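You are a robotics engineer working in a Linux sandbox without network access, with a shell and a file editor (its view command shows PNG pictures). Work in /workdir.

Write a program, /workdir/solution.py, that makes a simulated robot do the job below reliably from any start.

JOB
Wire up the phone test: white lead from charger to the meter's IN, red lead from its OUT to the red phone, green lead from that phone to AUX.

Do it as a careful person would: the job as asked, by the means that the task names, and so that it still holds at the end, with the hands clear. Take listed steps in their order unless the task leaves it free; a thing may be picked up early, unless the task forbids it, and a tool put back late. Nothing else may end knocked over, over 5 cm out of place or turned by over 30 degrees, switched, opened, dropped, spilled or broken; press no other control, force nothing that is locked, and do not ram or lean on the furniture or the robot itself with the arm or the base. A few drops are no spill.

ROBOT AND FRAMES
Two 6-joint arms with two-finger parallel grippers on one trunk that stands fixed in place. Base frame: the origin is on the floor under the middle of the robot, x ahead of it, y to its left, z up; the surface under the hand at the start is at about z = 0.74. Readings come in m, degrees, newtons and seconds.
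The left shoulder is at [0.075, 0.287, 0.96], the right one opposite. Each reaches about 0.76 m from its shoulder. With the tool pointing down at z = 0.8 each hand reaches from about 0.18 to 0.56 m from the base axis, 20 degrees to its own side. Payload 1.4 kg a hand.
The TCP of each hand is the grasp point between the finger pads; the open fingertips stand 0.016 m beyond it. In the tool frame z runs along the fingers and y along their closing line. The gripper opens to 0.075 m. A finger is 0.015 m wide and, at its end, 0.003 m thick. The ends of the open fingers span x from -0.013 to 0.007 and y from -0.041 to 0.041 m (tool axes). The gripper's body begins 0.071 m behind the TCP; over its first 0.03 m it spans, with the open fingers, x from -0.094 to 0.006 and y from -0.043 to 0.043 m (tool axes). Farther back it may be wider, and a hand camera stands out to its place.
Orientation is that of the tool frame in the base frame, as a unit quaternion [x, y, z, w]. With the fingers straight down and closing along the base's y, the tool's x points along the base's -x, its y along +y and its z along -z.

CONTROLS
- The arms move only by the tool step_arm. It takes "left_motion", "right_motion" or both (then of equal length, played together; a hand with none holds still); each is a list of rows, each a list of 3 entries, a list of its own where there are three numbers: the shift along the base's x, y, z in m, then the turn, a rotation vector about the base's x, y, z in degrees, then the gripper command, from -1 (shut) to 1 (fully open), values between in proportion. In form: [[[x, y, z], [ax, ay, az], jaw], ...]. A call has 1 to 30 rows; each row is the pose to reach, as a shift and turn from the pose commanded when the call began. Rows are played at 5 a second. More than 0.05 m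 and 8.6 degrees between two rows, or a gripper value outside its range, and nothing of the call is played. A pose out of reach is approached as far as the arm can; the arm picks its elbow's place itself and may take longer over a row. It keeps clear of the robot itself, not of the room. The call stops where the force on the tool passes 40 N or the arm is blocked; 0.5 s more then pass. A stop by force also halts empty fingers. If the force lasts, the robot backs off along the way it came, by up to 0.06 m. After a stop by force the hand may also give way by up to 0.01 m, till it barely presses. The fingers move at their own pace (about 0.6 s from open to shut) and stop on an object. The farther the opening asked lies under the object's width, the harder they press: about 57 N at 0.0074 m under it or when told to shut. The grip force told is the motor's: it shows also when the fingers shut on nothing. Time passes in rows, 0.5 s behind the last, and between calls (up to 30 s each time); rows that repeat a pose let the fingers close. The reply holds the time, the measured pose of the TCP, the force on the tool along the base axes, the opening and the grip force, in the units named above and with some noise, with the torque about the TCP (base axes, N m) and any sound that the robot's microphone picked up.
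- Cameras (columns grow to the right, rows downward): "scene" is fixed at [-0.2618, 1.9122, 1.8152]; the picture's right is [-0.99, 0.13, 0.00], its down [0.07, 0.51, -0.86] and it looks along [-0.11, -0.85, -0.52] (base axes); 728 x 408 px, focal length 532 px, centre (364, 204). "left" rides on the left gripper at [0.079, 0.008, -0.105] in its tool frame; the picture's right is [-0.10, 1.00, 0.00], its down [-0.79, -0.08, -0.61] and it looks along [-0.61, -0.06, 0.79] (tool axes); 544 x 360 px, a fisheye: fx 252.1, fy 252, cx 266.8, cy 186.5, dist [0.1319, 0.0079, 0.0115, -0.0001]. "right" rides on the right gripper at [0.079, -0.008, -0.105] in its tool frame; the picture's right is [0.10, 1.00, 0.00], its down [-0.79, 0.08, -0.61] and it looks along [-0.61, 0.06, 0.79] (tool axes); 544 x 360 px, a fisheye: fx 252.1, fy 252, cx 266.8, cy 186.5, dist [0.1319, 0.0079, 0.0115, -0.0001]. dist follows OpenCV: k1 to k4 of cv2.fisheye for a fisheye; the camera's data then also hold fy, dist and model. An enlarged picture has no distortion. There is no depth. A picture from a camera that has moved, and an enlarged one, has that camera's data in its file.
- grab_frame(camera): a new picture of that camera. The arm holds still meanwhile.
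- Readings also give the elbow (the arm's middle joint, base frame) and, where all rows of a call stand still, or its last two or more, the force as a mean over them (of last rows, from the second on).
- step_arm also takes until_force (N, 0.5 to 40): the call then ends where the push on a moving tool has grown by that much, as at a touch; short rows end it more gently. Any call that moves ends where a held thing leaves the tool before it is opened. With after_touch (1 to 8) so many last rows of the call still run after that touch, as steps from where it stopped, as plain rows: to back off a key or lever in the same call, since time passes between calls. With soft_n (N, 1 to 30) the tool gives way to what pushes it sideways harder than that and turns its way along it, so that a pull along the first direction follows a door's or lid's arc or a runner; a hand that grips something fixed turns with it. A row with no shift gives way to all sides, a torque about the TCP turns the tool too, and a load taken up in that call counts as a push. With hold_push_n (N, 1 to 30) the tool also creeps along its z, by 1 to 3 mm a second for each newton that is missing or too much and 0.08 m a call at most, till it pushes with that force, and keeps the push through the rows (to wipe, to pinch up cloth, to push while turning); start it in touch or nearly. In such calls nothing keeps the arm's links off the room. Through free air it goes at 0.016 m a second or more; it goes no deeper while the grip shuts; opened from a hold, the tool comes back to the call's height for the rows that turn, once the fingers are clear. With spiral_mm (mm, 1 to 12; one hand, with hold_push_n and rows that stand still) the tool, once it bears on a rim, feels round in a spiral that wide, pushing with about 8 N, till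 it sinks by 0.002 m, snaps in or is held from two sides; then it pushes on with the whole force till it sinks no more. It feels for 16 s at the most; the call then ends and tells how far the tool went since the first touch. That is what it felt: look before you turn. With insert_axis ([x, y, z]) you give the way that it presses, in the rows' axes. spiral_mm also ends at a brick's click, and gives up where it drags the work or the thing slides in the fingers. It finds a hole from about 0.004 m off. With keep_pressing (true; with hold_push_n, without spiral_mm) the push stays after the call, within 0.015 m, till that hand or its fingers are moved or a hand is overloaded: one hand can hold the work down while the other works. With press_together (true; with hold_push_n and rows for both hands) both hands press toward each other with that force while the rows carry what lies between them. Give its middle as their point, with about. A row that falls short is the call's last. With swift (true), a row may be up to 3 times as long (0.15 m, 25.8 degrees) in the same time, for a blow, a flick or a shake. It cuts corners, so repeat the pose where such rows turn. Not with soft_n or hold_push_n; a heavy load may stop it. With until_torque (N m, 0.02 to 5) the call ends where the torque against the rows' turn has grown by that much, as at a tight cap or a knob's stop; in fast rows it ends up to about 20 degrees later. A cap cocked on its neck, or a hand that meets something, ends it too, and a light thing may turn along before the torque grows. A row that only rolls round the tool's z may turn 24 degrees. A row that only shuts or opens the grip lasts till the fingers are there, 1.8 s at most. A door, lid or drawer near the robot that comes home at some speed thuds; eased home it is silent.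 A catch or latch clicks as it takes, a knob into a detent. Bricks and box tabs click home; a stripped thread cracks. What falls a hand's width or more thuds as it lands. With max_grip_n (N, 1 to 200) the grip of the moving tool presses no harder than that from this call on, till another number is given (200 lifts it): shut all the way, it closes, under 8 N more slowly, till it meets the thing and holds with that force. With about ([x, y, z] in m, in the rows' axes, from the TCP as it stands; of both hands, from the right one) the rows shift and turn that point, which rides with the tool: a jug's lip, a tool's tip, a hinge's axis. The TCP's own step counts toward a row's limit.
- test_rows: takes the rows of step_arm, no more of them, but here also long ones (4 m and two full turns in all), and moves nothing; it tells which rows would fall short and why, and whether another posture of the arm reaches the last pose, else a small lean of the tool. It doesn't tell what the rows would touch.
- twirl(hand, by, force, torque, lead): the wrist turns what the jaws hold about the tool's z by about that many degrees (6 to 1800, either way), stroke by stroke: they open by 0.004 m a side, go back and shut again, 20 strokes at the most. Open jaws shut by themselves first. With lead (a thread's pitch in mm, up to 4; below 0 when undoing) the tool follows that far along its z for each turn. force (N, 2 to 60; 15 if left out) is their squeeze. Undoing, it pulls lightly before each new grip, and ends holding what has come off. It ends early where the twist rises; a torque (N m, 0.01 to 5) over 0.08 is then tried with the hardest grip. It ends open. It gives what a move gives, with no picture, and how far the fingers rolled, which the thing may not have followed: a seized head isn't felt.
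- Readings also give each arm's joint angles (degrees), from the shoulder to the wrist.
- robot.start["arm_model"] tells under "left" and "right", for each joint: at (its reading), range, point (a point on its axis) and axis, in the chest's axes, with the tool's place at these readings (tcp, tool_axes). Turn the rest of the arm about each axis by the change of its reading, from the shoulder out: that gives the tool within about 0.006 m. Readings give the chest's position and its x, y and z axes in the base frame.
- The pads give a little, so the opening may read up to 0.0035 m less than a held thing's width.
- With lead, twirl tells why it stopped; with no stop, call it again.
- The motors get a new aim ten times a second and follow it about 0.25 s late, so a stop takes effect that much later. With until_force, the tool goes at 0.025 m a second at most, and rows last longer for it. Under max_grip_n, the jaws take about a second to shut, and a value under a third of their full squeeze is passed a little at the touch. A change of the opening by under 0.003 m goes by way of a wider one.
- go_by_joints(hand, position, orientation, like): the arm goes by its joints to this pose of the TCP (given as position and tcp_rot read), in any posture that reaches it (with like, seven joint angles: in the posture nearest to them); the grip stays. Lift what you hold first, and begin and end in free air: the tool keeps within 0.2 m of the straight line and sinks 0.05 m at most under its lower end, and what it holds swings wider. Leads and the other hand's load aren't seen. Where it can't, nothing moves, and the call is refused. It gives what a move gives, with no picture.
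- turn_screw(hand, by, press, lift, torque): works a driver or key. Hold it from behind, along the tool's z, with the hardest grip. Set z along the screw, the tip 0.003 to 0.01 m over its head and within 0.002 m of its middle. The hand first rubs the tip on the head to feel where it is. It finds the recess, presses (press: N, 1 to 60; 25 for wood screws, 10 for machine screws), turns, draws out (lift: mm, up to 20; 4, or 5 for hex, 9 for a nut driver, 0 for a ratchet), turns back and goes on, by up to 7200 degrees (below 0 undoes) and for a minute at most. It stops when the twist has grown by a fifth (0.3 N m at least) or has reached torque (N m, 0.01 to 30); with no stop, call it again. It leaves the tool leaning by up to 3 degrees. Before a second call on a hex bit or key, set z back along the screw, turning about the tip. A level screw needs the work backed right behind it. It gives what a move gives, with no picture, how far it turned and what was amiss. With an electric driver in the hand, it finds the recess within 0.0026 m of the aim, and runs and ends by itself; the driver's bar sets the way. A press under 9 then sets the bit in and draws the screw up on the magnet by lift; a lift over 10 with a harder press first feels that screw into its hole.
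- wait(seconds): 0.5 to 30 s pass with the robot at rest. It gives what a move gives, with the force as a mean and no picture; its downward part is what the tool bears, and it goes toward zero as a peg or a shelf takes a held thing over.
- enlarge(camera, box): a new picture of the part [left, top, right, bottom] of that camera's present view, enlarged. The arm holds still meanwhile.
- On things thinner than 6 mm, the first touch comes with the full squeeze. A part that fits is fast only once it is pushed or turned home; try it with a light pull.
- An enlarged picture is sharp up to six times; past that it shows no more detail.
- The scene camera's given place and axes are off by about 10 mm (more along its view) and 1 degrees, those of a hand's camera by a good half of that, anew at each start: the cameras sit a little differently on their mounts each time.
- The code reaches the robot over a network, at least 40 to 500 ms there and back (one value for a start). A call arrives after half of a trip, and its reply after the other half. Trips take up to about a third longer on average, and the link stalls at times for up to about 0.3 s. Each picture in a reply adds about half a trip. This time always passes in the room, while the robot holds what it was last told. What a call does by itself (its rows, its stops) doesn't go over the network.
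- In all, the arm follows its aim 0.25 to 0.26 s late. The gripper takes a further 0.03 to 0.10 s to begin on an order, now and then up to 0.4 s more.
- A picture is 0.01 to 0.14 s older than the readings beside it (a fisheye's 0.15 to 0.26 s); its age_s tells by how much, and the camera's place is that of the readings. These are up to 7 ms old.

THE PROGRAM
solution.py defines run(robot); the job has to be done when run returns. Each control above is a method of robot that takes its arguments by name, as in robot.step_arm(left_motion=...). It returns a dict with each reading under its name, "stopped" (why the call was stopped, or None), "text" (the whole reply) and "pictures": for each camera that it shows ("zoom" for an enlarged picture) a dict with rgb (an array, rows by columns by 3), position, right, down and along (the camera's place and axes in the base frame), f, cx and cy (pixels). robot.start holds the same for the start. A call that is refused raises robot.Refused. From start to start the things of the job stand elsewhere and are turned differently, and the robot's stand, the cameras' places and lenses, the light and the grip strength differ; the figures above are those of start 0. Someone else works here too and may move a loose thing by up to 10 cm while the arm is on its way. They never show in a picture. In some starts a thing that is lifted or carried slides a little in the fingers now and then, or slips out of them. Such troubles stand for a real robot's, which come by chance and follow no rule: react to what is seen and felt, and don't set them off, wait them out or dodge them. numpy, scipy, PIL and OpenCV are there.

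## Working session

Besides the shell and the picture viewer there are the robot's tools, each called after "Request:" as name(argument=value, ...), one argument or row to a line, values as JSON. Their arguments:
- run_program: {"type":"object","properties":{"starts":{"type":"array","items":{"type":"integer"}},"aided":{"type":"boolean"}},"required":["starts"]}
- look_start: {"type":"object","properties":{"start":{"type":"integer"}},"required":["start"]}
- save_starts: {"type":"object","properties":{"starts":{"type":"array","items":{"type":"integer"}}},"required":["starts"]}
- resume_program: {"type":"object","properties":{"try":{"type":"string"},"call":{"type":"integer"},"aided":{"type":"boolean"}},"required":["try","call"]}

Start 0 reads:
t: 0.0
left_position: [0.2551, 0.1022, 1.0159]
left_tcp_rot: [0.004, 1.0, 0.0, 0.004]
left_ft_force: [-0.7, 0.0, 0.3]
left_torque: [0.04, -0.01, 0.02]
left_width: 0.075
left_finger_force: 0.0
left_joint angles: [39.8, 8.6, 0.0, 87.1, 83.9, 90.3, 39.3]
left_elbow: [0.1054, 0.2629, 1.2204]
right_position: [0.3167, -0.1077, 0.9881]
right_tcp_rot: [-0.004, 1.0, 0.005, 0.002]
right_ft_force: [-0.6, -1.2, -0.4]
right_torque: [0.0, 0.01, 0.0]
right_width: 0.075
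right_finger_force: 0.1
right_joint angles: [32.5, 18.4, 0.0, 81.3, 79.8, 89.6, 32.0]
right_elbow: [0.1466, -0.2444, 1.2126]
chest position: [0.0002, -0.0, 0.96]
chest axes: [[1.0, 0.0, 0.0], [0.0, 1.0, 0.0], [0.0, 0.0, 1.0]]
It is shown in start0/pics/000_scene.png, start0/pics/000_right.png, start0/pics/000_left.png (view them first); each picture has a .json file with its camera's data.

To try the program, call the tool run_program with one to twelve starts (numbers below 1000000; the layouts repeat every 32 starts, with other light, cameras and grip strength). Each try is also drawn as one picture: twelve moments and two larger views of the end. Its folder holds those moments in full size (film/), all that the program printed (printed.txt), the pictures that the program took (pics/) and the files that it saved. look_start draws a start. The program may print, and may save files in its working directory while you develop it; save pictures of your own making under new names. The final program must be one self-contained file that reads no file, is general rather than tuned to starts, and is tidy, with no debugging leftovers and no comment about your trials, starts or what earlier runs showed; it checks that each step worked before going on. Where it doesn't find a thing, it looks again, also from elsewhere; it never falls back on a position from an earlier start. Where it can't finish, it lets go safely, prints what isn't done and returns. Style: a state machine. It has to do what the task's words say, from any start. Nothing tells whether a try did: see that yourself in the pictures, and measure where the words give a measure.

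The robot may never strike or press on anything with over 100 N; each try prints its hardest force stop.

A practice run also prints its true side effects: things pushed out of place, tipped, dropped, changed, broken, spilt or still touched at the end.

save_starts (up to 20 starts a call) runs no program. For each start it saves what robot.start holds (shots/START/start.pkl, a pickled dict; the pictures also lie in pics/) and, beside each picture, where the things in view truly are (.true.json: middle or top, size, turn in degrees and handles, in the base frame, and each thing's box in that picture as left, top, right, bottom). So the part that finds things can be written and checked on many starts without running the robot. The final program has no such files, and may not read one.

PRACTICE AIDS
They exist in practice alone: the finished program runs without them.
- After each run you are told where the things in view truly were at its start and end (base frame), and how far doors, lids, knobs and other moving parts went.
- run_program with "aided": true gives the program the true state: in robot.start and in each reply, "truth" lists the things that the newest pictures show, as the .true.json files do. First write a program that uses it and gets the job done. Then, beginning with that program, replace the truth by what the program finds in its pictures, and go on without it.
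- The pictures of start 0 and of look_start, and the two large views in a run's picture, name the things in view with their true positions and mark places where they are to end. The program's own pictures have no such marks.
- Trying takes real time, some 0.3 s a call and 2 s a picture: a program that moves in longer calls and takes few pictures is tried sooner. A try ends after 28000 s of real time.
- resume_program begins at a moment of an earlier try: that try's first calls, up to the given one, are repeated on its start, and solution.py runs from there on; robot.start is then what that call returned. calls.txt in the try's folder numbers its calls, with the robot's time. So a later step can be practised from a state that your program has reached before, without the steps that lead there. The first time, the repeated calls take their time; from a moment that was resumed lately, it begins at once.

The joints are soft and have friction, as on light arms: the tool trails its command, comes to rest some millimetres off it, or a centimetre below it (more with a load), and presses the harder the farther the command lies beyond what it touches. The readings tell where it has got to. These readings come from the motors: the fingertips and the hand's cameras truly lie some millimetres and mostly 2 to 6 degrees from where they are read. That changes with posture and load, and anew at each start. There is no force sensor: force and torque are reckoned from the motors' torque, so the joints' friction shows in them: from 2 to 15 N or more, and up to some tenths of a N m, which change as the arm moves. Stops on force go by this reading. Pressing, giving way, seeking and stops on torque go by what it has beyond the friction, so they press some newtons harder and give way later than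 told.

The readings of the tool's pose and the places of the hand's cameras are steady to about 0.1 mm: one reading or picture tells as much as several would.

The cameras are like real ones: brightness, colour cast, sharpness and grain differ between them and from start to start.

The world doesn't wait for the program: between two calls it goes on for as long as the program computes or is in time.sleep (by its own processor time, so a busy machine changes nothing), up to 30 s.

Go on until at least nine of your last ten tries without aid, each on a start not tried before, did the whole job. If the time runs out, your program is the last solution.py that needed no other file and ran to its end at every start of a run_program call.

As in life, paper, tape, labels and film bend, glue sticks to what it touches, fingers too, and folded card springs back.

```bash
cd /workdir; ls -laR . | head -50; cat start0/pics/*.json; nproc; free -g; python3 -c "import cv2, scipy, numpy; print(cv2.__version__, scipy.__version__, numpy.__version__)"; pip list 2>/dev/null
```

```text
.:
total 16
drwxr-xr-x  4 agent agent 4096 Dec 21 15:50 .
drwxr-xr-x 22 root  root  4096 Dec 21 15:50 ..
drwxr-xr-x  2 agent agent 4096 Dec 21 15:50 pics
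drwxr-xr-x  3 agent agent 4096 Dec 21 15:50 start0

./pics:
total 8
drwxr-xr-x 2 agent agent 4096 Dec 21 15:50 .
drwxr-xr-x 4 agent agent 4096 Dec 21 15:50 ..

./start0:
total 12
drwxr-xr-x 3 agent agent 4096 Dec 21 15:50 .
drwxr-xr-x 4 agent agent 4096 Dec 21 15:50 ..
drwxr-xr-x 2 agent agent 4096 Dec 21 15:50 pics

./start0/pics:
total 1004
drwxr-xr-x 2 agent agent   4096 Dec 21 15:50 .
drwxr-xr-x 3 agent agent   4096 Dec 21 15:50 ..
-rw-r--r-- 1 agent agent    275 Jan  1  1970 000_left.json
-rw-r--r-- 1 agent agent 246495 Jan  1  1970 000_left.png
-rw-r--r-- 1 agent agent    274 Jan  1  1970 000_right.json
-rw-r--r-- 1 agent agent 237450 Jan  1  1970 000_right.png
-rw-r--r-- 1 agent agent    199 Jan  1  1970 000_scene.json
-rw-r--r-- 1 agent agent 520113 Jan  1  1970 000_scene.png
{"position": [0.1755, 0.1108, 1.1197], "right": [0.1061, 0.9944, 0.0006], "down": [0.7804, -0.0837, 0.6197], "along": [0.6163, -0.0653, -0.7848], "f": 252.1, "cx": 266.8, "cy": 186.5, "fy": 252.0, "dist": [0.1319, 0.0079, 0.0115, -0.0001], "model": "fisheye", "age_s": 0.237}{"position": [0.2376, -0.1174, 1.0924], "right": [-0.1057, 0.9944, 0.0099], "down": [0.7831, 0.0771, 0.6171], "along": [0.6128, 0.073, -0.7869], "f": 252.1, "cx": 266.8, "cy": 186.5, "fy": 252.0, "dist": [0.1319, 0.0079, 0.0115, -0.0001], "model": "fisheye", "age_s": 0.231}{"position": [-0.2618, 1.9122, 1.8152], "right": [-0.9915, 0.1303, 0.0], "down": [0.0671, 0.5107, -0.8571], "along": [-0.1117, -0.8498, -0.5151], "f": 531.7, "cx": 364.0, "cy": 204.0, "age_s": 0.048}2
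               total        used        free      shared  buff/cache   available
Mem:               3           0           3           0           0           3
Swap:              0           0           0
4.12.0 1.16.1 2.3.5
```

View /workdir/start0/pics/000_scene.png

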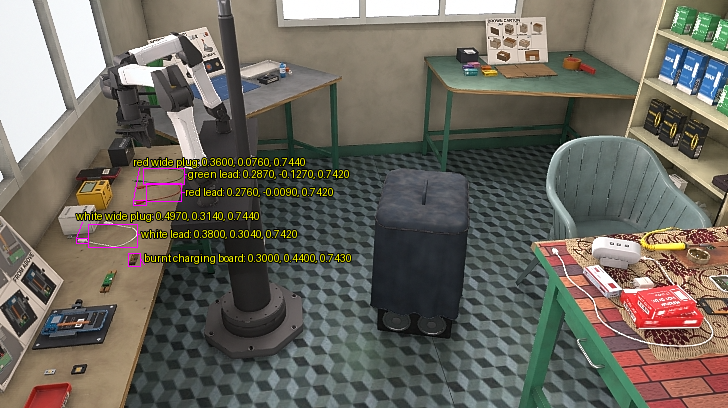

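View /workdir/start0/pics/000_right.png

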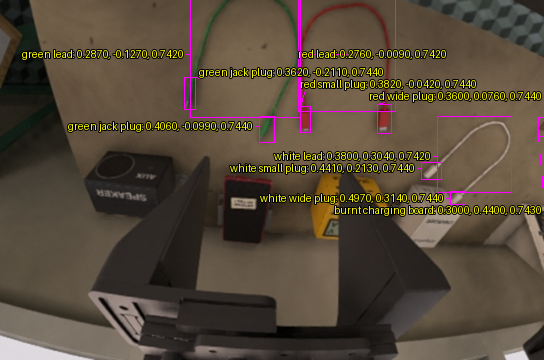

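View /workdir/start0/pics/000_left.png

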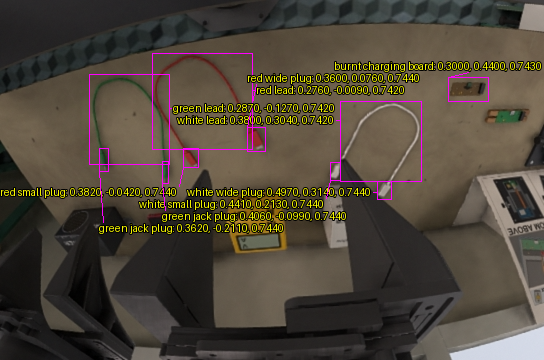

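Request:
save_starts(
  starts=[0,1,2,3,4,5,6,7,8,9,10,11,12,13,14,15],
)

```text
shots/0: start.pkl, pics/000_scene.true.json, pics/000_right.true.json, pics/000_left.true.json
shots/1: start.pkl, pics/000_scene.true.json, pics/000_right.true.json, pics/000_left.true.json
shots/2: start.pkl, pics/000_scene.true.json, pics/000_right.true.json, pics/000_left.true.json
shots/3: start.pkl, pics/000_scene.true.json, pics/000_right.true.json, pics/000_left.true.json
shots/4: start.pkl, pics/000_scene.true.json, pics/000_right.true.json, pics/000_left.true.json
shots/5: start.pkl, pics/000_scene.true.json, pics/000_right.true.json, pics/000_left.true.json
shots/6: start.pkl, pics/000_scene.true.json, pics/000_right.true.json, pics/000_left.true.json
shots/7: start.pkl, pics/000_scene.true.json, pics/000_right.true.json, pics/000_left.true.json
shots/8: start.pkl, pics/000_scene.true.json, pics/000_right.true.json, pics/000_left.true.json
shots/9: start.pkl, pics/000_scene.true.json, pics/000_right.true.json, pics/000_left.true.json
shots/10: start.pkl, pics/000_scene.true.json, pics/000_right.true.json, pics/000_left.true.json
shots/11: start.pkl, pics/000_scene.true.json, pics/000_right.true.json, pics/000_left.true.json
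shots/12: start.pkl, pics/000_scene.true.json, pics/000_right.true.json, pics/000_left.true.json
shots/13: start.pkl, pics/000_scene.true.json, pics/000_right.true.json, pics/000_left.true.json
shots/14: start.pkl, pics/000_scene.true.json, pics/000_right.true.json, pics/000_left.true.json
shots/15: start.pkl, pics/000_scene.true.json, pics/000_right.true.json, pics/000_left.true.json
```

```bash
cd /workdir; ls -R shots/0; cat shots/0/pics/*.true.json; python3 -c "
import pickle
s=pickle.load(open('shots/0/start.pkl','rb'))
for k,v in s.items():
    if k=='pictures':
        for c,p in v.items(): print(c,{a:(b.shape if hasattr(b,'shape') else b) for a,b in p.items()})
    else: print(k,repr(v))
"
```

```text
shots/0:
pics
start.pkl

shots/0/pics:
000_left.json
000_left.png
000_left.true.json
000_right.json
000_right.png
000_right.true.json
000_scene.json
000_scene.png
000_scene.true.json
{"time_s": 0.0, "things": [{"name": "white lead", "centre": [0.38, 0.304, 0.742], "corners": [[0.364, 0.358, 0.742], [0.326, 0.281, 0.742], [0.423, 0.221, 0.744], [0.478, 0.323, 0.744]], "top_z": 0.744, "box": [340, 101, 421, 181]}, {"name": "white wide plug", "centre": [0.497, 0.314, 0.744], "size": [0.016, 0.009, 0.046], "yaw": -113.0, "tilt": 90, "foot_top_z": [0.74, 0.749], "box": [377, 181, 391, 199]}, {"name": "white small plug", "centre": [0.441, 0.213, 0.744], "size": [0.012, 0.008, 0.042], "yaw": -113.0, "tilt": 90, "foot_top_z": [0.74, 0.748], "box": [330, 162, 340, 180]}, {"name": "red lead", "centre": [0.276, -0.009, 0.742], "corners": [[0.34, 0.07, 0.744], [0.225, 0.017, 0.742], [0.247, -0.06, 0.742], [0.364, -0.047, 0.744]], "top_z": 0.744, "box": [152, 53, 252, 149]}, {"name": "red wide plug", "centre": [0.36, 0.076, 0.744], "size": [0.016, 0.009, 0.046], "yaw": -73.0,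 "tilt": 90, "foot_top_z": [0.74, 0.749], "box": [247, 127, 265, 151]}, {"name": "red small plug", "centre": [0.382, -0.042, 0.744], "size": [0.012, 0.008, 0.042], "yaw": -74.0, "tilt": 90, "foot_top_z": [0.74, 0.748], "box": [183, 148, 198, 167]}, {"name": "green lead", "centre": [0.287, -0.127, 0.742], "corners": [[0.256, -0.084, 0.742], [0.232, -0.156, 0.742], [0.341, -0.206, 0.744], [0.384, -0.093, 0.744]], "top_z": 0.744, "box": [89, 74, 169, 164]}, {"name": "green jack plug", "centre": [0.406, -0.099, 0.744], "size": [0.009, 0.009, 0.049], "yaw": -105.0, "tilt": 90, "foot_top_z": [0.74, 0.749], "box": [162, 161, 168, 183]}, {"name": "green jack plug", "centre": [0.362, -0.211, 0.744], "size": [0.009, 0.009, 0.049], "yaw": -105.0, "tilt": 90, "foot_top_z": [0.74, 0.749], "box": [99, 148, 108, 171]}, {"name": "burnt charging board", "centre": [0.3, 0.44, 0.743], "size": [0.064, 0.024, 0.006], "yaw": -90.0, "tilt": 0, "foot_top_z": [0.74, 0.746], "box": [448, 77, 488, 101]}]}{"time_s": 0.0, "things": [{"name": "white lead", "centre": [0.38, 0.304, 0.742], "corners": [[0.364, 0.358, 0.742], [0.326, 0.281, 0.742], [0.423, 0.221, 0.744], [0.478, 0.323, 0.744]], "top_z": 0.744, "box": [437, 116, 511, 192]}, {"name": "white wide plug", "centre": [0.497, 0.314, 0.744], "size": [0.016, 0.009, 0.046], "yaw": -113.0, "tilt": 90, "foot_top_z": [0.74, 0.749], "box": [450, 191, 465, 204]}, {"name": "white small plug", "centre": [0.441, 0.213, 0.744], "size": [0.012, 0.008, 0.042], "yaw": -113.0, "tilt": 90, "foot_top_z": [0.74, 0.748], "box": [421, 162, 441, 179]}, {"name": "red lead", "centre": [0.276, -0.009, 0.742], "corners": [[0.34, 0.07, 0.744], [0.225, 0.017, 0.742], [0.247, -0.06, 0.742], [0.364, -0.047, 0.744]], "top_z": 0.744, "box": [298, -1, 395, 111]}, {"name": "red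 wide plug", "centre": [0.36, 0.076, 0.744], "size": [0.016, 0.009, 0.046], "yaw": -73.0, "tilt": 90, "foot_top_z": [0.74, 0.749], "box": [377, 104, 391, 133]}, {"name": "red small plug", "centre": [0.382, -0.042, 0.744], "size": [0.012, 0.008, 0.042], "yaw": -74.0, "tilt": 90, "foot_top_z": [0.74, 0.748], "box": [300, 106, 310, 132]}, {"name": "green lead", "centre": [0.287, -0.127, 0.742], "corners": [[0.256, -0.084, 0.742], [0.232, -0.156, 0.742], [0.341, -0.206, 0.744], [0.384, -0.093, 0.744]], "top_z": 0.744, "box": [190, -8, 300, 117]}, {"name": "green jack plug", "centre": [0.406, -0.099, 0.744], "size": [0.009, 0.009, 0.049], "yaw": -105.0, "tilt": 90, "foot_top_z": [0.74, 0.749], "box": [259, 116, 274, 142]}, {"name": "green jack plug", "centre": [0.362, -0.211, 0.744], "size": [0.009, 0.009, 0.049], "yaw": -105.0, "tilt": 90, "foot_top_z": [0.74, 0.749], "box": [184, 77, 195, 109]}, {"name": "burnt charging board", "centre": [0.3, 0.44, 0.743], "size": [0.064, 0.024, 0.006], "yaw": -90.0, "tilt": 0, "foot_top_z": [0.74, 0.746], "box": [538, 117, 566, 136]}]}{"time_s": 0.0, "things": [{"name": "white lead", "centre": [0.38, 0.304, 0.742], "corners": [[0.364, 0.358, 0.742], [0.326, 0.281, 0.742], [0.423, 0.221, 0.744], [0.478, 0.323, 0.744]], "top_z": 0.744, "box": [88, 224, 137, 247]}, {"name": "white wide plug", "centre": [0.497, 0.314, 0.744], "size": [0.016, 0.009, 0.046], "yaw": -113.0, "tilt": 90, "foot_top_z": [0.74, 0.749], "box": [76, 238, 88, 243]}, {"name": "white small plug", "centre": [0.441, 0.213, 0.744], "size": [0.012, 0.008, 0.042], "yaw": -113.0, "tilt": 90, "foot_top_z": [0.74, 0.748]}, {"name": "red lead", "centre": [0.276, -0.009, 0.742], "corners": [[0.34, 0.07, 0.744], [0.225, 0.017, 0.742], [0.247, -0.06, 0.742], [0.364, -0.047, 0.744]],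 "top_z": 0.744, "box": [146, 183, 181, 201]}, {"name": "red wide plug", "centre": [0.36, 0.076, 0.744], "size": [0.016, 0.009, 0.046], "yaw": -73.0, "tilt": 90, "foot_top_z": [0.74, 0.749], "box": [133, 200, 146, 205]}, {"name": "red small plug", "centre": [0.382, -0.042, 0.744], "size": [0.012, 0.008, 0.042], "yaw": -74.0, "tilt": 90, "foot_top_z": [0.74, 0.748]}, {"name": "green lead", "centre": [0.287, -0.127, 0.742], "corners": [[0.256, -0.084, 0.742], [0.232, -0.156, 0.742], [0.341, -0.206, 0.744], [0.384, -0.093, 0.744]], "top_z": 0.744, "box": [143, 168, 184, 184]}, {"name": "green jack plug", "centre": [0.406, -0.099, 0.744], "size": [0.009, 0.009, 0.049], "yaw": -105.0, "tilt": 90, "foot_top_z": [0.74, 0.749]}, {"name": "green jack plug", "centre": [0.362, -0.211, 0.744], "size": [0.009, 0.009, 0.049], "yaw": -105.0, "tilt": 90, "foot_top_z": [0.74, 0.749]}, {"name": "burnt charging board", "centre": [0.3, 0.44, 0.743], "size": [0.064, 0.024, 0.006], "yaw": -90.0, "tilt": 0, "foot_top_z": [0.74, 0.746], "box": [128, 253, 140, 266]}]}stopped None
text 't: 0.0\nleft_position: [0.2551, 0.1022, 1.0159]\nleft_tcp_rot: [0.004, 1.0, 0.0, 0.004]\nleft_ft_force: [-0.7, 0.0, 0.3]\nleft_torque: [0.04, -0.01, 0.02]\nleft_width: 0.075\nleft_finger_force: 0.0\nleft_joint angles: [39.8, 8.6, 0.0, 87.1, 83.9, 90.3, 39.3]\nleft_elbow: [0.1054, 0.2629, 1.2204]\nright_position: [0.3167, -0.1077, 0.9881]\nright_tcp_rot: [-0.004, 1.0, 0.005, 0.002]\nright_ft_force: [-0.6, -1.2, -0.4]\nright_torque: [0.0, 0.01, 0.0]\nright_width: 0.075\nright_finger_force: 0.1\nright_joint angles: [32.5, 18.4, 0.0, 81.3, 79.8, 89.6, 32.0]\nright_elbow: [0.1466, -0.2444, 1.2126]\nchest position: [0.0002, -0.0, 0.96]\nchest axes: [[1.0, 0.0, 0.0], [0.0, 1.0, 0.0], [0.0, 0.0, 1.0]]'
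t 0.0
left_position [0.2551, 0.1022, 1.0159]
left_tcp_rot [0.004, 1.0, 0.0, 0.004]
left_ft_force [-0.7, 0.0, 0.3]
left_torque [0.04, -0.01, 0.02]
left_width 0.075
left_finger_force 0.0
left_joint angles [39.8, 8.6, 0.0, 87.1, 83.9, 90.3, 39.3]
left_elbow [0.1054, 0.2629, 1.2204]
right_position [0.3167, -0.1077, 0.9881]
right_tcp_rot [-0.004, 1.0, 0.005, 0.002]
right_ft_force [-0.6, -1.2, -0.4]
right_torque [0.0, 0.01, 0.0]
right_width 0.075
right_finger_force 0.1
right_joint angles [32.5, 18.4, 0.0, 81.3, 79.8, 89.6, 32.0]
right_elbow [0.1466, -0.2444, 1.2126]
chest position [0.0002, -0.0, 0.96]
chest axes [[1.0, 0.0, 0.0], [0.0, 1.0, 0.0], [0.0, 0.0, 1.0]]
scene {'position': (3,), 'right': (3,), 'down': (3,), 'along': (3,), 'f': 531.7, 'cx': 364.0, 'cy': 204.0, 'age_s': 0.048, 'rgb': (408, 728, 3)}
right {'position': (3,), 'right': (3,), 'down': (3,), 'along': (3,), 'f': 252.1, 'cx': 266.8, 'cy': 186.5, 'fy': 252.0, 'dist': (4,), 'model': 'fisheye', 'age_s': 0.231, 'rgb': (360, 544, 3)}
left {'position': (3,), 'right': (3,), 'down': (3,), 'along': (3,), 'f': 252.1, 'cx': 266.8, 'cy': 186.5, 'fy': 252.0, 'dist': (4,), 'model': 'fisheye', 'age_s': 0.237, 'rgb': (360, 544, 3)}
arm_model {'left': {'at': [39.8, 8.56, 0.0, 87.12, 83.94, 90.29, 39.32], 'range': [[-148.0, 173.0], [-88.0, 118.0], [0.0, 0.0], [2.0, 175.0], [-88.0, 88.0], [2.0, 178.0], [-118.0, 118.0]], 'point': [[0.06, 0.3, -0.0409], [0.0753, 0.2872, 0.0], [0.0753, 0.2872, 0.0], [0.1055, 0.262, 0.2611], [0.2974, 0.1022, 0.2965], [0.3281, 0.0766, 0.2228], [0.2981, 0.1019, 0.1872]], 'axis': [[0.0, 0.0, -1.0], [0.6401, 0.7683, 0.0], [0.0, 0.0, 0.0], [0.6401, 0.7683, 0.0], [0.6401, 0.7683, 0.0], [0.7683, -0.6401, 0.0066], [-0.0084, 0.0003, 1.0]], 'slides': [False, False, False, False, False, False, False], 'tcp': [0.2552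, 0.1022, 0.0559], 'tool_axes': [[-0.9999, 0.0083, -0.0084], [0.0083, 1.0, -0.0002], [0.0084, -0.0003, -1.0]]}, 'right': {'at': [32.49, 18.38, 0.0, 81.26, 79.83, 89.61, 31.99], 'range': [[-148.0, 173.0], [-88.0, 118.0], [0.0, 0.0], [2.0, 175.0], [-88.0, 88.0], [2.0, 178.0], [-118.0, 118.0]], 'point': [[0.06, -0.3, -0.0409], [0.0769, -0.2892, 0.0], [0.0769, -0.2892, 0.0], [0.1471, -0.2445, 0.2505], [0.3593, -0.1094, 0.2686], [0.3932, -0.0878, 0.195], [0.36, -0.1087, 0.1593]], 'axis': [[0.0, 0.0, 1.0], [-0.5371, 0.8435, 0.0], [0.0, 0.0, 0.0], [-0.5371, 0.8435, 0.0], [-0.5371, 0.8435, 0.0], [-0.8435, -0.5371, -0.0092], [0.0041, 0.0107, -0.9999]], 'slides': [False, False, False, False, False, False, False], 'tcp': [0.3166, -0.1076, 0.0282], 'tool_axes': [[-1.0, -0.0087, -0.0042], [-0.0088, 0.9999, 0.0107], [0.0041, 0.0107, -0.9999]]}}
```

Request:
save_starts(
  starts=[16,17,18,19,20,21,22,23,24,25,26,27,28,29,30,31],
)

```text
shots/16: start.pkl, pics/000_scene.true.json, pics/000_right.true.json, pics/000_left.true.json
shots/17: start.pkl, pics/000_scene.true.json, pics/000_right.true.json, pics/000_left.true.json
shots/18: start.pkl, pics/000_scene.true.json, pics/000_right.true.json, pics/000_left.true.json
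shots/19: start.pkl, pics/000_scene.true.json, pics/000_right.true.json, pics/000_left.true.json
shots/20: start.pkl, pics/000_scene.true.json, pics/000_right.true.json, pics/000_left.true.json
shots/21: start.pkl, pics/000_scene.true.json, pics/000_right.true.json, pics/000_left.true.json
shots/22: start.pkl, pics/000_scene.true.json, pics/000_right.true.json, pics/000_left.true.json
shots/23: start.pkl, pics/000_scene.true.json, pics/000_right.true.json, pics/000_left.true.json
shots/24: start.pkl, pics/000_scene.true.json, pics/000_right.true.json, pics/000_left.true.json
shots/25: start.pkl, pics/000_scene.true.json, pics/000_right.true.json, pics/000_left.true.json
shots/26: start.pkl, pics/000_scene.true.json, pics/000_right.true.json, pics/000_left.true.json
shots/27: start.pkl, pics/000_scene.true.json, pics/000_right.true.json, pics/000_left.true.json
shots/28: start.pkl, pics/000_scene.true.json, pics/000_right.true.json, pics/000_left.true.json
shots/29: start.pkl, pics/000_scene.true.json, pics/000_right.true.json, pics/000_left.true.json
shots/30: start.pkl, pics/000_scene.true.json, pics/000_right.true.json, pics/000_left.true.json
shots/31: start.pkl, pics/000_scene.true.json, pics/000_right.true.json, pics/000_left.true.json
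```

```bash
cd /workdir; mkdir -p view; cat > mont.py <<'E'
import sys,cv2,numpy as np
def mont(files,out,cols=3,scale=1.0,labels=None,rot=False):
    ims=[]
    for i,f in enumerate(files):
        im=cv2.imread(f) if isinstance(f,str) else f.copy()
        if rot: im=cv2.rotate(im,cv2.ROTATE_180)
        if scale!=1: im=cv2.resize(im,None,fx=scale,fy=scale,interpolation=cv2.INTER_AREA if scale<1 else cv2.INTER_CUBIC)
        l=labels[i] if labels else (f.split('/')[-1] if isinstance(f,str) else str(i))
        cv2.putText(im,l,(4,14),0,0.5,(0,255,255),1)
        ims.append(im)
    h=max(i.shape[0] for i in ims);w=max(i.shape[1] for i in ims)
    rows=(len(ims)+cols-1)//cols
    M=np.zeros((rows*h,cols*w,3),np.uint8)
    for i,im in enumerate(ims):
        M[i//cols*h:i//cols*h+im.shape[0],i%cols*w:i%cols*w+im.shape[1]]=im
    cv2.imwrite(out,M)
if __name__=='__main__':
    mont(sys.argv[4:],sys.argv[1],int(sys.argv[2]),float(sys.argv[3]))
E
python3 -c "
from mont import *
mont([f'shots/{i}/pics/000_right.png' for i in range(12)],'view/a.png',3,1,[str(i) for i in range(12)],True)
mont([f'shots/{i}/pics/000_scene.png' for i in range(6)],'view/b.png',2,1,[str(i) for i in range(12)])
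"
python3 - <<'E'
import json,glob
names=set()
for i in range(32):
    d={}
    for c in ['left','right','scene']:
        for t in json.load(open(f'/workdir/shots/{i}/pics/000_{c}.true.json'))['things']:
            d[(t['name'],tuple(t['centre']))]=t
    print(i,' | '.join(f"{k[0].replace(' plug','')} {k[1][0]:.2f},{k[1][1]:.2f},{t.get('yaw')}" for k,t in sorted(d.items()) if 'lead' not in k[0]))
E
```

```text
0 burnt charging board 0.30,0.44,-90.0 | green jack 0.36,-0.21,-105.0 | green jack 0.41,-0.10,-105.0 | red small 0.38,-0.04,-74.0 | red wide 0.36,0.08,-73.0 | white small 0.44,0.21,-113.0 | white wide 0.50,0.31,-113.0
1 burnt charging board 0.35,0.49,-90.0 | green jack 0.43,-0.14,-67.0 | green jack 0.47,-0.26,-67.0 | red small 0.47,0.04,-73.0 | red wide 0.45,0.16,-73.0 | white small 0.48,0.21,-92.0 | white wide 0.50,0.33,-92.0
2 burnt charging board 0.30,0.54,-90.0 | green jack 0.41,-0.15,-101.0 | green jack 0.44,-0.04,-101.0 | red small 0.38,0.01,-122.0 | red wide 0.46,0.11,-122.0 | white small 0.45,0.32,-52.0 | white wide 0.39,0.41,-52.0
3 burnt charging board 0.35,0.49,-90.0 | green jack 0.39,-0.25,-119.0 | green jack 0.46,-0.15,-119.0 | red small 0.50,0.10,-86.0 | red wide 0.50,0.22,-85.0 | white small 0.39,0.09,-104.0 | white wide 0.43,0.20,-105.0
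4 burnt charging board 0.30,0.39,-90.0 | green jack 0.41,-0.31,-89.0 | green jack 0.42,-0.19,-89.0 | red small 0.34,-0.09,-112.0 | red wide 0.40,0.02,-112.0 | white small 0.28,0.04,-117.0 | white wide 0.34,0.14,-118.0
5 green jack 0.40,-0.24,-87.0 | green jack 0.40,-0.12,-87.0 | red small 0.37,-0.01,-61.0 | red wide 0.32,0.10,-61.0 | white small 0.42,0.15,-62.0 | white wide 0.37,0.26,-62.0
6 board rest 0.35,0.50,-90.0 | burnt charging board 0.30,0.39,-90.0 | green jack 0.29,-0.16,-66.0 | green jack 0.33,-0.27,-66.0 | new charging board 0.35,0.50,-90.0 | phone leaflet 0.57,0.69,-90.0 | red small 0.46,-0.07,-82.0 | red wide 0.45,0.05,-82.0 | white small 0.37,0.07,-119.0 | white wide 0.44,0.16,-119.0
7 burnt charging board 0.30,0.54,-90.0 | green jack 0.27,-0.00,-68.0 | green jack 0.31,-0.12,-68.0 | red small 0.42,0.05,-83.0 | red wide 0.42,0.17,-83.0 | white small 0.35,0.19,-97.0 | white wide 0.38,0.30,-97.0
8 burnt charging board 0.30,0.39,-90.0 | green jack 0.37,-0.34,-85.0 | green jack 0.37,-0.22,-85.0 | red small 0.44,-0.12,-83.0 | red wide 0.44,0.00,-83.0 | white small 0.35,0.07,-106.0 | white wide 0.39,0.18,-106.0
9 burnt charging board 0.35,0.44,-90.0 | green jack 0.30,-0.19,-115.0 | green jack 0.36,-0.08,-115.0 | red small 0.52,-0.03,-71.0 | red wide 0.49,0.09,-71.0 | white small 0.45,0.16,-67.0 | white wide 0.42,0.27,-67.0
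10 board rest 0.40,0.65,-90.0 | burnt charging board 0.35,0.54,-90.0 | green jack 0.43,-0.16,-125.0 | green jack 0.50,-0.06,-123.0 | new charging board 0.40,0.65,-90.0 | red small 0.50,-0.01,-70.0 | red wide 0.47,0.11,-68.0 | white small 0.45,0.24,-78.0 | white wide 0.44,0.35,-78.0
11 burnt charging board 0.30,0.49,-90.0 | green jack 0.34,-0.21,-84.0 | green jack 0.34,-0.09,-84.0 | red small 0.43,0.09,-96.0 | red wide 0.46,0.21,-96.0 | white small 0.33,0.09,-104.0 | white wide 0.37,0.20,-103.0
12 board rest 0.40,0.55,-90.0 | burnt charging board 0.35,0.44,-90.0 | green jack 0.37,-0.21,-117.0 | green jack 0.43,-0.11,-115.0 | new charging board 0.40,0.55,-90.0 | red small 0.49,-0.15,-75.0 | red wide 0.48,-0.03,-79.0 | white small 0.46,0.03,-86.0 | white wide 0.47,0.15,-86.0
13 board rest 0.40,0.45,-90.0 | burnt charging board 0.35,0.34,-90.0 | green jack 0.42,-0.20,-55.0 | green jack 0.48,-0.30,-55.0 | new charging board 0.40,0.45,-90.0 | phone leaflet 0.62,0.64,-90.0 | red small 0.41,-0.04,-86.0 | red wide 0.41,0.09,-86.0 | white small 0.38,0.04,-107.0 | white wide 0.44,0.14,-98.0
14 burnt charging board 0.30,0.34,-90.0 | green jack 0.33,-0.40,-112.0 | green jack 0.39,-0.29,-112.0 | red small 0.41,-0.15,-89.0 | red wide 0.42,-0.03,-89.0 | white small 0.35,0.04,-91.0 | white wide 0.36,0.15,-91.0
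15 burnt charging board 0.35,0.44,-90.0 | green jack 0.40,-0.22,-124.0 | green jack 0.48,-0.12,-124.0 | red small 0.40,-0.10,-107.0 | red wide 0.45,0.02,-107.0 | white small 0.44,0.19,-88.0 | white wide 0.45,0.30,-88.0
16 burnt charging board 0.35,0.49,-90.0 | green jack 0.51,-0.11,-104.0 | green jack 0.55,0.01,-104.0 | red small 0.43,0.04,-96.0 | red wide 0.46,0.15,-96.0 | white small 0.35,0.17,-122.0 | white wide 0.42,0.26,-122.0
17 board rest 0.35,0.55,-90.0 | burnt charging board 0.30,0.44,-90.0 | green jack 0.39,-0.32,-123.0 | green jack 0.47,-0.22,-123.0 | new charging board 0.35,0.55,-90.0 | phone leaflet 0.57,0.74,-90.0 | red small 0.37,-0.03,-103.0 | red wide 0.41,0.08,-103.0 | white small 0.33,0.04,-74.0 | white wide 0.32,0.16,-74.0
18 burnt charging board 0.35,0.39,-90.0 | green jack 0.44,-0.26,-108.0 | green jack 0.49,-0.15,-108.0 | red small 0.36,-0.08,-124.0 | red wide 0.44,0.02,-124.0 | white small 0.46,0.17,-110.0 | white wide 0.51,0.27,-110.0
19 burnt charging board 0.35,0.44,-90.0 | green jack 0.51,-0.09,-64.0 | green jack 0.55,-0.21,-64.0 | red small 0.43,-0.07,-94.0 | red wide 0.45,0.05,-94.0 | white small 0.40,0.09,-66.0 | white wide 0.37,0.20,-66.0
20 burnt charging board 0.30,0.39,-90.0 | green jack 0.29,-0.28,-94.0 | green jack 0.31,-0.16,-94.0 | red small 0.41,-0.01,-100.0 | red wide 0.44,0.10,-100.0 | white small 0.35,0.10,-75.0 | white wide 0.33,0.21,-75.0
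21 board rest 0.35,0.60,-90.0 | burnt charging board 0.30,0.49,-90.0 | green jack 0.29,-0.16,-105.0 | green jack 0.34,-0.04,-106.0 | new charging board 0.35,0.60,-90.0 | red small 0.43,-0.05,-75.0 | red wide 0.41,0.07,-75.0 | white small 0.37,0.19,-60.0 | white wide 0.32,0.29,-60.0
22 burnt charging board 0.35,0.39,-90.0 | green jack 0.36,-0.26,-113.0 | green jack 0.42,-0.15,-113.0 | red small 0.38,-0.08,-122.0 | red wide 0.45,0.01,-122.0 | white small 0.39,0.10,-89.0 | white wide 0.41,0.22,-89.0
23 burnt charging board 0.30,0.49,-90.0 | green jack 0.35,-0.13,-75.0 | green jack 0.37,-0.25,-75.0 | red small 0.39,-0.00,-109.0 | red wide 0.44,0.11,-109.0 | white small 0.33,0.07,-78.0 | white wide 0.32,0.19,-79.0
24 burnt charging board 0.30,0.39,-90.0 | green jack 0.30,-0.13,-70.0 | green jack 0.33,-0.24,-70.0 | red small 0.41,-0.05,-103.0 | red wide 0.45,0.07,-103.0 | white small 0.33,-0.03,-92.0 | white wide 0.35,0.08,-92.0
25 burnt charging board 0.30,0.39,-90.0 | green jack 0.43,-0.22,-116.0 | green jack 0.49,-0.11,-116.0 | red small 0.39,-0.13,-90.0 | red wide 0.40,-0.01,-90.0 | white small 0.34,0.04,-70.0 | white wide 0.31,0.16,-70.0
26 burnt charging board 0.35,0.49,-90.0 | green jack 0.39,-0.25,-121.0 | green jack 0.46,-0.16,-121.0 | red small 0.53,0.03,-63.0 | red wide 0.48,0.14,-63.0 | white small 0.46,0.21,-63.0 | white wide 0.42,0.32,-63.0
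27 board rest 0.35,0.65,-90.0 | burnt charging board 0.30,0.54,-90.0 | green jack 0.36,-0.01,-65.0 | green jack 0.40,-0.12,-65.0 | new charging board 0.35,0.65,-90.0 | red small 0.42,0.10,-78.0 | red wide 0.41,0.22,-78.0 | white small 0.42,0.28,-61.0 | white wide 0.38,0.39,-61.0
28 burnt charging board 0.30,0.44,-90.0 | green jack 0.32,-0.23,-84.0 | green jack 0.32,-0.11,-84.0 | red small 0.44,-0.02,-85.0 | red wide 0.44,0.10,-85.0 | white small 0.39,0.17,-56.0 | white wide 0.34,0.28,-56.0
29 burnt charging board 0.30,0.49,-90.0 | green jack 0.29,-0.18,-112.0 | green jack 0.35,-0.08,-112.0 | red small 0.43,0.00,-61.0 | red wide 0.39,0.11,-61.0 | white small 0.36,0.20,-94.0 | white wide 0.38,0.32,-94.0
30 burnt charging board 0.30,0.39,-90.0 | green jack 0.42,-0.35,-103.0 | green jack 0.46,-0.24,-103.0 | red small 0.37,-0.15,-113.0 | red wide 0.43,-0.05,-113.0 | white small 0.32,0.09,-100.0 | white wide 0.35,0.20,-100.0
31 burnt charging board 0.35,0.44,-90.0 | green jack 0.35,-0.21,-127.0 | green jack 0.43,-0.12,-127.0 | red small 0.43,-0.04,-102.0 | red wide 0.47,0.08,-98.0 | white small 0.46,0.01,-86.0 | white wide 0.46,0.13,-82.0
```

View /workdir/view/a.png

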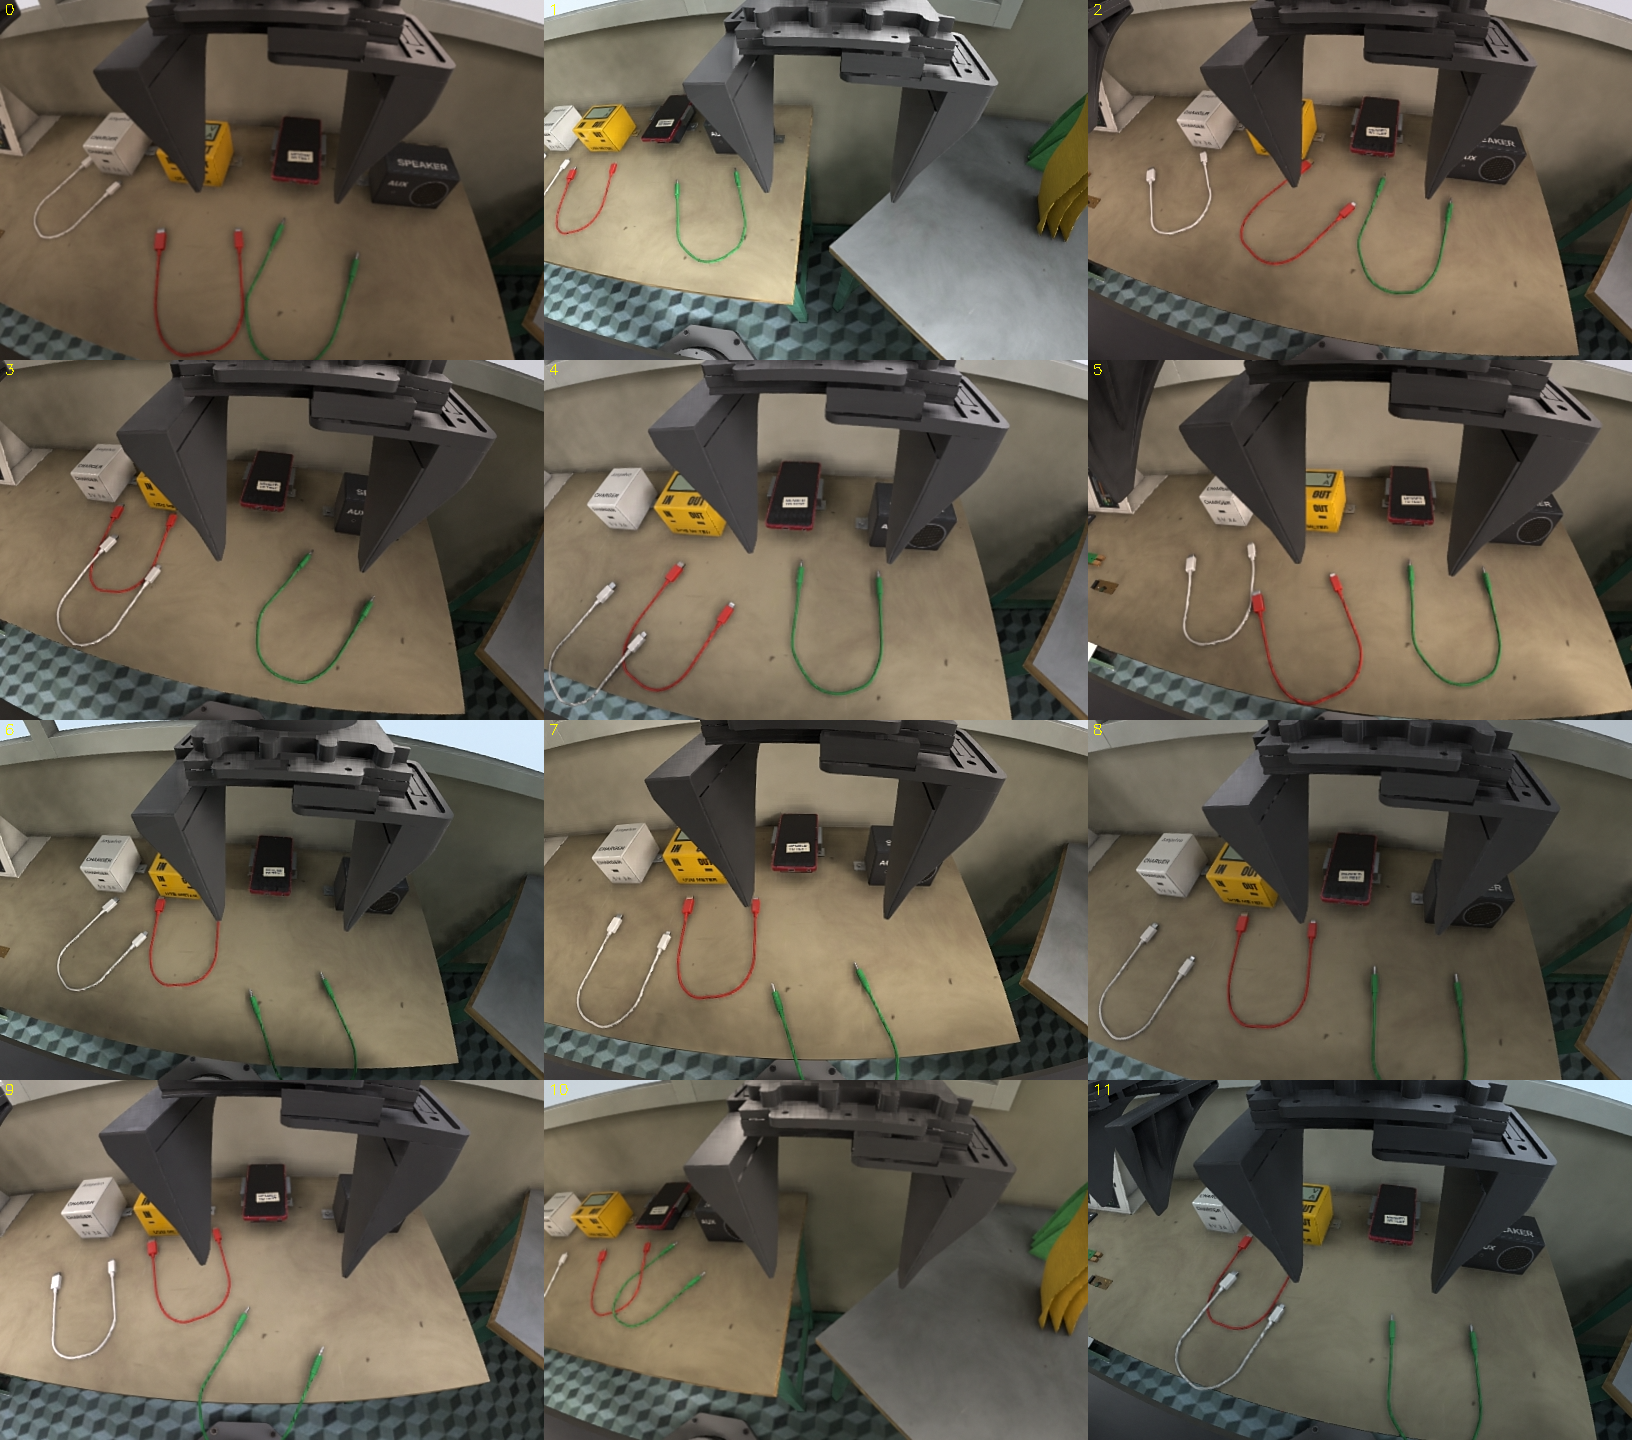

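```bash
cd /workdir; cat > lib0.py <<'E'
import numpy as np, cv2, pickle, json
from scipy.spatial.transform import Rotation as Rot
def Rtool(yaw,pitch,roll=0):
    R0=np.array([[-1,0,0],[0,1,0],[0,0,-1.]])
    return Rot.from_euler('ZYX',[yaw,-pitch,roll],degrees=True).as_matrix()@R0
class Bot:
    def __init__(s,robot):
        s.r=robot; s.last=robot.start; s.cmd={}; s.jaw={'left':1.0,'right':1.0}
        for h in ('left','right'):
            s.cmd[h]=s.pose(h)
        s.log=[]
    def pose(s,h):
        return np.array(s.last[h+'_position']),Rot.from_quat(s.last[h+'_tcp_rot']).as_matrix()
    def move(s,h,p=None,R=None,jaw=None,step=0.04,ang=8,hold=0,**kw):
        p0,R0=s.cmd[h]
        p=p0 if p is None else np.array(p,float); R=R0 if R is None else R
        if jaw is not None: s.jaw[h]=jaw
        d=p-p0; rv=Rot.from_matrix(R@R0.T).as_rotvec(degrees=True)
        n=int(max(1,np.ceil(np.linalg.norm(d)/step),np.ceil(np.linalg.norm(rv)/ang)))
        rows=[[list(d*(i+1)/n),list(rv*(i+1)/n),s.jaw[h]] for i in range(n)]
        rows+= [rows[-1]]*hold
        s.last=s.r.step_arm(**{h+'_motion':rows},**kw)
        s.cmd[h]=(p,R)
        s.rep(h)
        return s.last
    def rep(s,h):
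        p,R=s.cmd[h]; q,Q=s.pose(h)
        print(h,'t',s.last['t'],'cmd',p.round(4),'err mm',((q-p)*1e3).round(1),'deg',Rot.from_matrix(Q@R.T).as_rotvec(degrees=True).round(1),'F',s.last[h+'_ft_force'],'w',s.last[h+'_width'],s.last['stopped'],list(s.last.get('pictures',{})))
    def keep(s,name,rep):
        pickle.dump({k:v for k,v in rep.items()},open(name+'.pkl','wb'))
E
cat lib0.py > solution.py; cat >> solution.py <<'E'
def run(robot):
    b=Bot(robot)
    print([a for a in dir(robot) if not a.startswith('_')])
    r=b.move('left',[0.28,0.38,0.98],Rtool(0,0))
    print(r['text']); print(r.keys())
    for i,y in enumerate([-0.24,-0.06,0.1]):
        b.move('right',[0.42,y,0.82],Rtool(0,25),hold=2)
        r=robot.grab_frame(camera='right'); b.keep(f'f{i}',r)
        if i==0: print(r['text'],r.keys())
        r=robot.enlarge(camera='right',box=[177,90,357,210]); b.keep(f'z{i}',r)
        if i==0: print(r['text'],{k:(v.shape if k=='rgb' else v) for k,v in r['pictures']['zoom'].items()})
    r=robot.enlarge(camera='scene',box=[40,100,220,260]); b.keep(f's',r)
    b.move('right',[0.38,-0.1,0.86],Rtool(0,0),hold=2)
    b.move('left',[0.40,0.27,0.82],Rtool(0,25),hold=2)
    r=robot.enlarge(camera='left',box=[177,90,357,210]); b.keep(f'z3',r)
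    b.move('left',[0.40,0.12,0.86],Rtool(-80,35),hold=2)
    r=robot.grab_frame(camera='left'); b.keep(f'f4',r)
    r=robot.enlarge(camera='scene',box=[60,110,180,200]); b.keep(f's2',r)
E
```

```text
(no output)
```

Request:
run_program(
  starts=[0],
  aided=true,
)

```text
start 0: the program ran to its end; ended at 17 s after 17 calls; force stops 0; side effects: none; picture: runs/003_start0/film.png
truly, at the start (base frame, m): white lead middle [0.38, 0.304, 0.742]; white wide plug middle [0.497, 0.314, 0.744], turned -113.0 degrees; white small plug middle [0.441, 0.213, 0.744], turned -113.0 degrees; red lead middle [0.276, -0.009, 0.742]; red wide plug middle [0.36, 0.076, 0.744], turned -73.0 degrees; red small plug middle [0.382, -0.042, 0.744], turned -74.0 degrees; green lead middle [0.287, -0.127, 0.742]; green jack plug middle [0.406, -0.099, 0.744], turned -105.0 degrees; green jack plug middle [0.362, -0.211, 0.744], turned -105.0 degrees; burnt charging board middle [0.3, 0.44, 0.743], turned -90.0 degrees
truly, at the end (base frame, m): white lead middle [0.38, 0.304, 0.742]; white wide plug middle [0.497, 0.314, 0.744], turned -113.0 degrees; white small plug middle [0.441, 0.213, 0.744], turned -113.0 degrees; red lead middle [0.276, -0.009, 0.742]; red wide plug middle [0.36, 0.076, 0.744], turned -73.0 degrees; red small plug middle [0.382, -0.042, 0.744], turned -74.0 degrees; green lead middle [0.287, -0.127, 0.742]; green jack plug middle [0.406, -0.099, 0.744], turned -105.0 degrees; green jack plug middle [0.362, -0.211, 0.744], turned -105.0 degrees; burnt charging board middle [0.3, 0.44, 0.743], turned -90.0 degrees; board rest middle [0.35, 0.55, 0.744], turned -90.0 degrees; new charging board middle [0.35, 0.55, 0.751],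 turned -90.0 degrees
['Refused', 'start']
left t 2.2 cmd [0.28 0.38 0.98] err mm [-3.2  0.2 -1.5] deg [0.3 0.5 1.4] F [-3.3, -0.6, -0.9] w 0.075 None []
t: 2.2
left_position: [0.2768, 0.3802, 0.9785]
left_tcp_rot: [-0.012, 1.0, 0.003, -0.004]
left_ft_force: [-3.3, -0.6, -0.9]
left_torque: [-0.02, 0.03, 0.06]
left_width: 0.075
left_finger_force: 0.0
left_joint angles: [-17.0, 0.5, 0.0, 104.5, 75.3, 90.5, -15.6]
left_elbow: [0.0807, 0.3066, 1.2279]
right_position: [0.3166, -0.1077, 0.9881]
right_tcp_rot: [-0.004, 1.0, 0.005, 0.002]
right_ft_force: [0.0, 0.1, -0.1]
right_torque: [-0.01, 0.02, -0.02]
right_width: 0.075
right_finger_force: 0.1
right_joint angles: [32.5, 18.4, 0.0, 81.3, 79.8, 89.6, 32.0]
right_elbow: [0.1466, -0.2444, 1.2126]
left joints allow a turn about the tool's z of: [100.0, -140.0]
chest position: [0.0002, -0.0, 0.96]
chest axes: [[1.0, 0.0, 0.0], [0.0, 1.0, 0.0], [0.0, 0.0, 1.0]]
dict_keys(['stopped', 'text', 't', 'left_position', 'left_tcp_rot', 'left_ft_force', 'left_torque', 'left_width', 'left_finger_force', 'left_joint angles', 'left_elbow', 'right_position', 'right_tcp_rot', 'right_ft_force', 'right_torque', 'right_width', 'right_finger_force', 'right_joint angles', 'right_elbow', "left joints allow a turn about the tool's z of", 'chest position', 'chest axes', 'truth', 'pictures'])
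right t 4.4 cmd [ 0.42 -0.24  0.82] err mm [-1.5  0.4  1.1] deg [ 0.1  0.3 -0.3] F [0.8, -1.0, 1.3] w 0.075 None []
taken dict_keys(['stopped', 'text', 'taken', 'truth', 'pictures'])
2.85 times; it has an f, cx and cy of its own {'position': array([ 0.3035, -0.2468,  0.883 ]), 'right': array([-0.0828,  0.9958, -0.0397]), 'down': array([0.4569, 0.0734, 0.8864]), 'along': array([ 0.8857,  0.0552, -0.4611]), 'f': 719.5, 'cx': 271.2, 'cy': 383.1, 'age_s': 0.257, 'rgb': (544, 544, 3)}
right t 6.5 cmd [ 0.42 -0.06  0.82] err mm [-0.5  3.3  0.8] deg [ 0.5 -0.4  0.9] F [-2.7, -3.3, 0.2] w 0.075 None []
right t 8.5 cmd [0.42 0.1  0.82] err mm [-0.4  3.3  3.7] deg [ 0.6 -0.2  0.8] F [-5.0, -6.8, -0.8] w 0.075 None []
right t 11.0 cmd [ 0.38 -0.1   0.86] err mm [-0.3  1.6 -0.3] deg [-0.3 -0.1 -0.5] F [4.0, 2.4, -0.2] w 0.075 None []
left t 13.2 cmd [0.4  0.27 0.82] err mm [-2.6  0.4  1.4] deg [-0.5  0.4 -0.6] F [-0.9, 0.4, 1.4] w 0.075 None []
left t 16.4 cmd [0.4  0.12 0.86] err mm [ 1.4  1.3 -0.2] deg [ 0.3 -0.4  0.6] F [-3.1, 1.4, -0.5] w 0.075 None []
```

```bash
cd /workdir; ls -R runs/003_start0; cat runs/003_start0/calls.txt | cut -c1-200; python3 mont.py view/a.png 3 1 runs/003_start0/pics/*.png
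```

```text
runs/003_start0:
calls.txt
f0.pkl
f1.pkl
f2.pkl
f4.pkl
film
film.png
pics
printed.txt
s.pkl
s2.pkl
solution.py
z0.pkl
z1.pkl
z2.pkl
z3.pkl

runs/003_start0/film:
00_0s.png
01_0s.png
02_7s.png
03_7s.png
04_7s.png
05_7s.png
06_13s.png
07_13s.png
08_13s.png
09_13s.png
10_17s.png
11_17s.png

runs/003_start0/pics:
000_left.json
000_left.png
000_right.json
000_right.png
000_scene.json
000_scene.png
003_right.json
003_right.png
004_zoom.json
004_zoom.png
007_right.json
007_right.png
008_zoom.json
008_zoom.png
010_right.json
010_right.png
011_zoom.json
011_zoom.png
012_zoom.json
012_zoom.png
016_zoom.json
016_zoom.png
018_left.json
018_left.png
019_zoom.json
019_zoom.png
1 2.2 s step_arm
2 4.4 s step_arm
3 4.4 s grab_frame
4 4.5 s enlarge
5 6.5 s step_arm
6 6.6 s grab_frame
7 6.7 s enlarge
8 8.5 s step_arm
9 8.6 s grab_frame
10 8.7 s enlarge
11 8.8 s enlarge
12 11.0 s step_arm
13 13.2 s step_arm
14 13.2 s enlarge
15 16.4 s step_arm
16 16.5 s grab_frame
17 16.6 s enlarge
```

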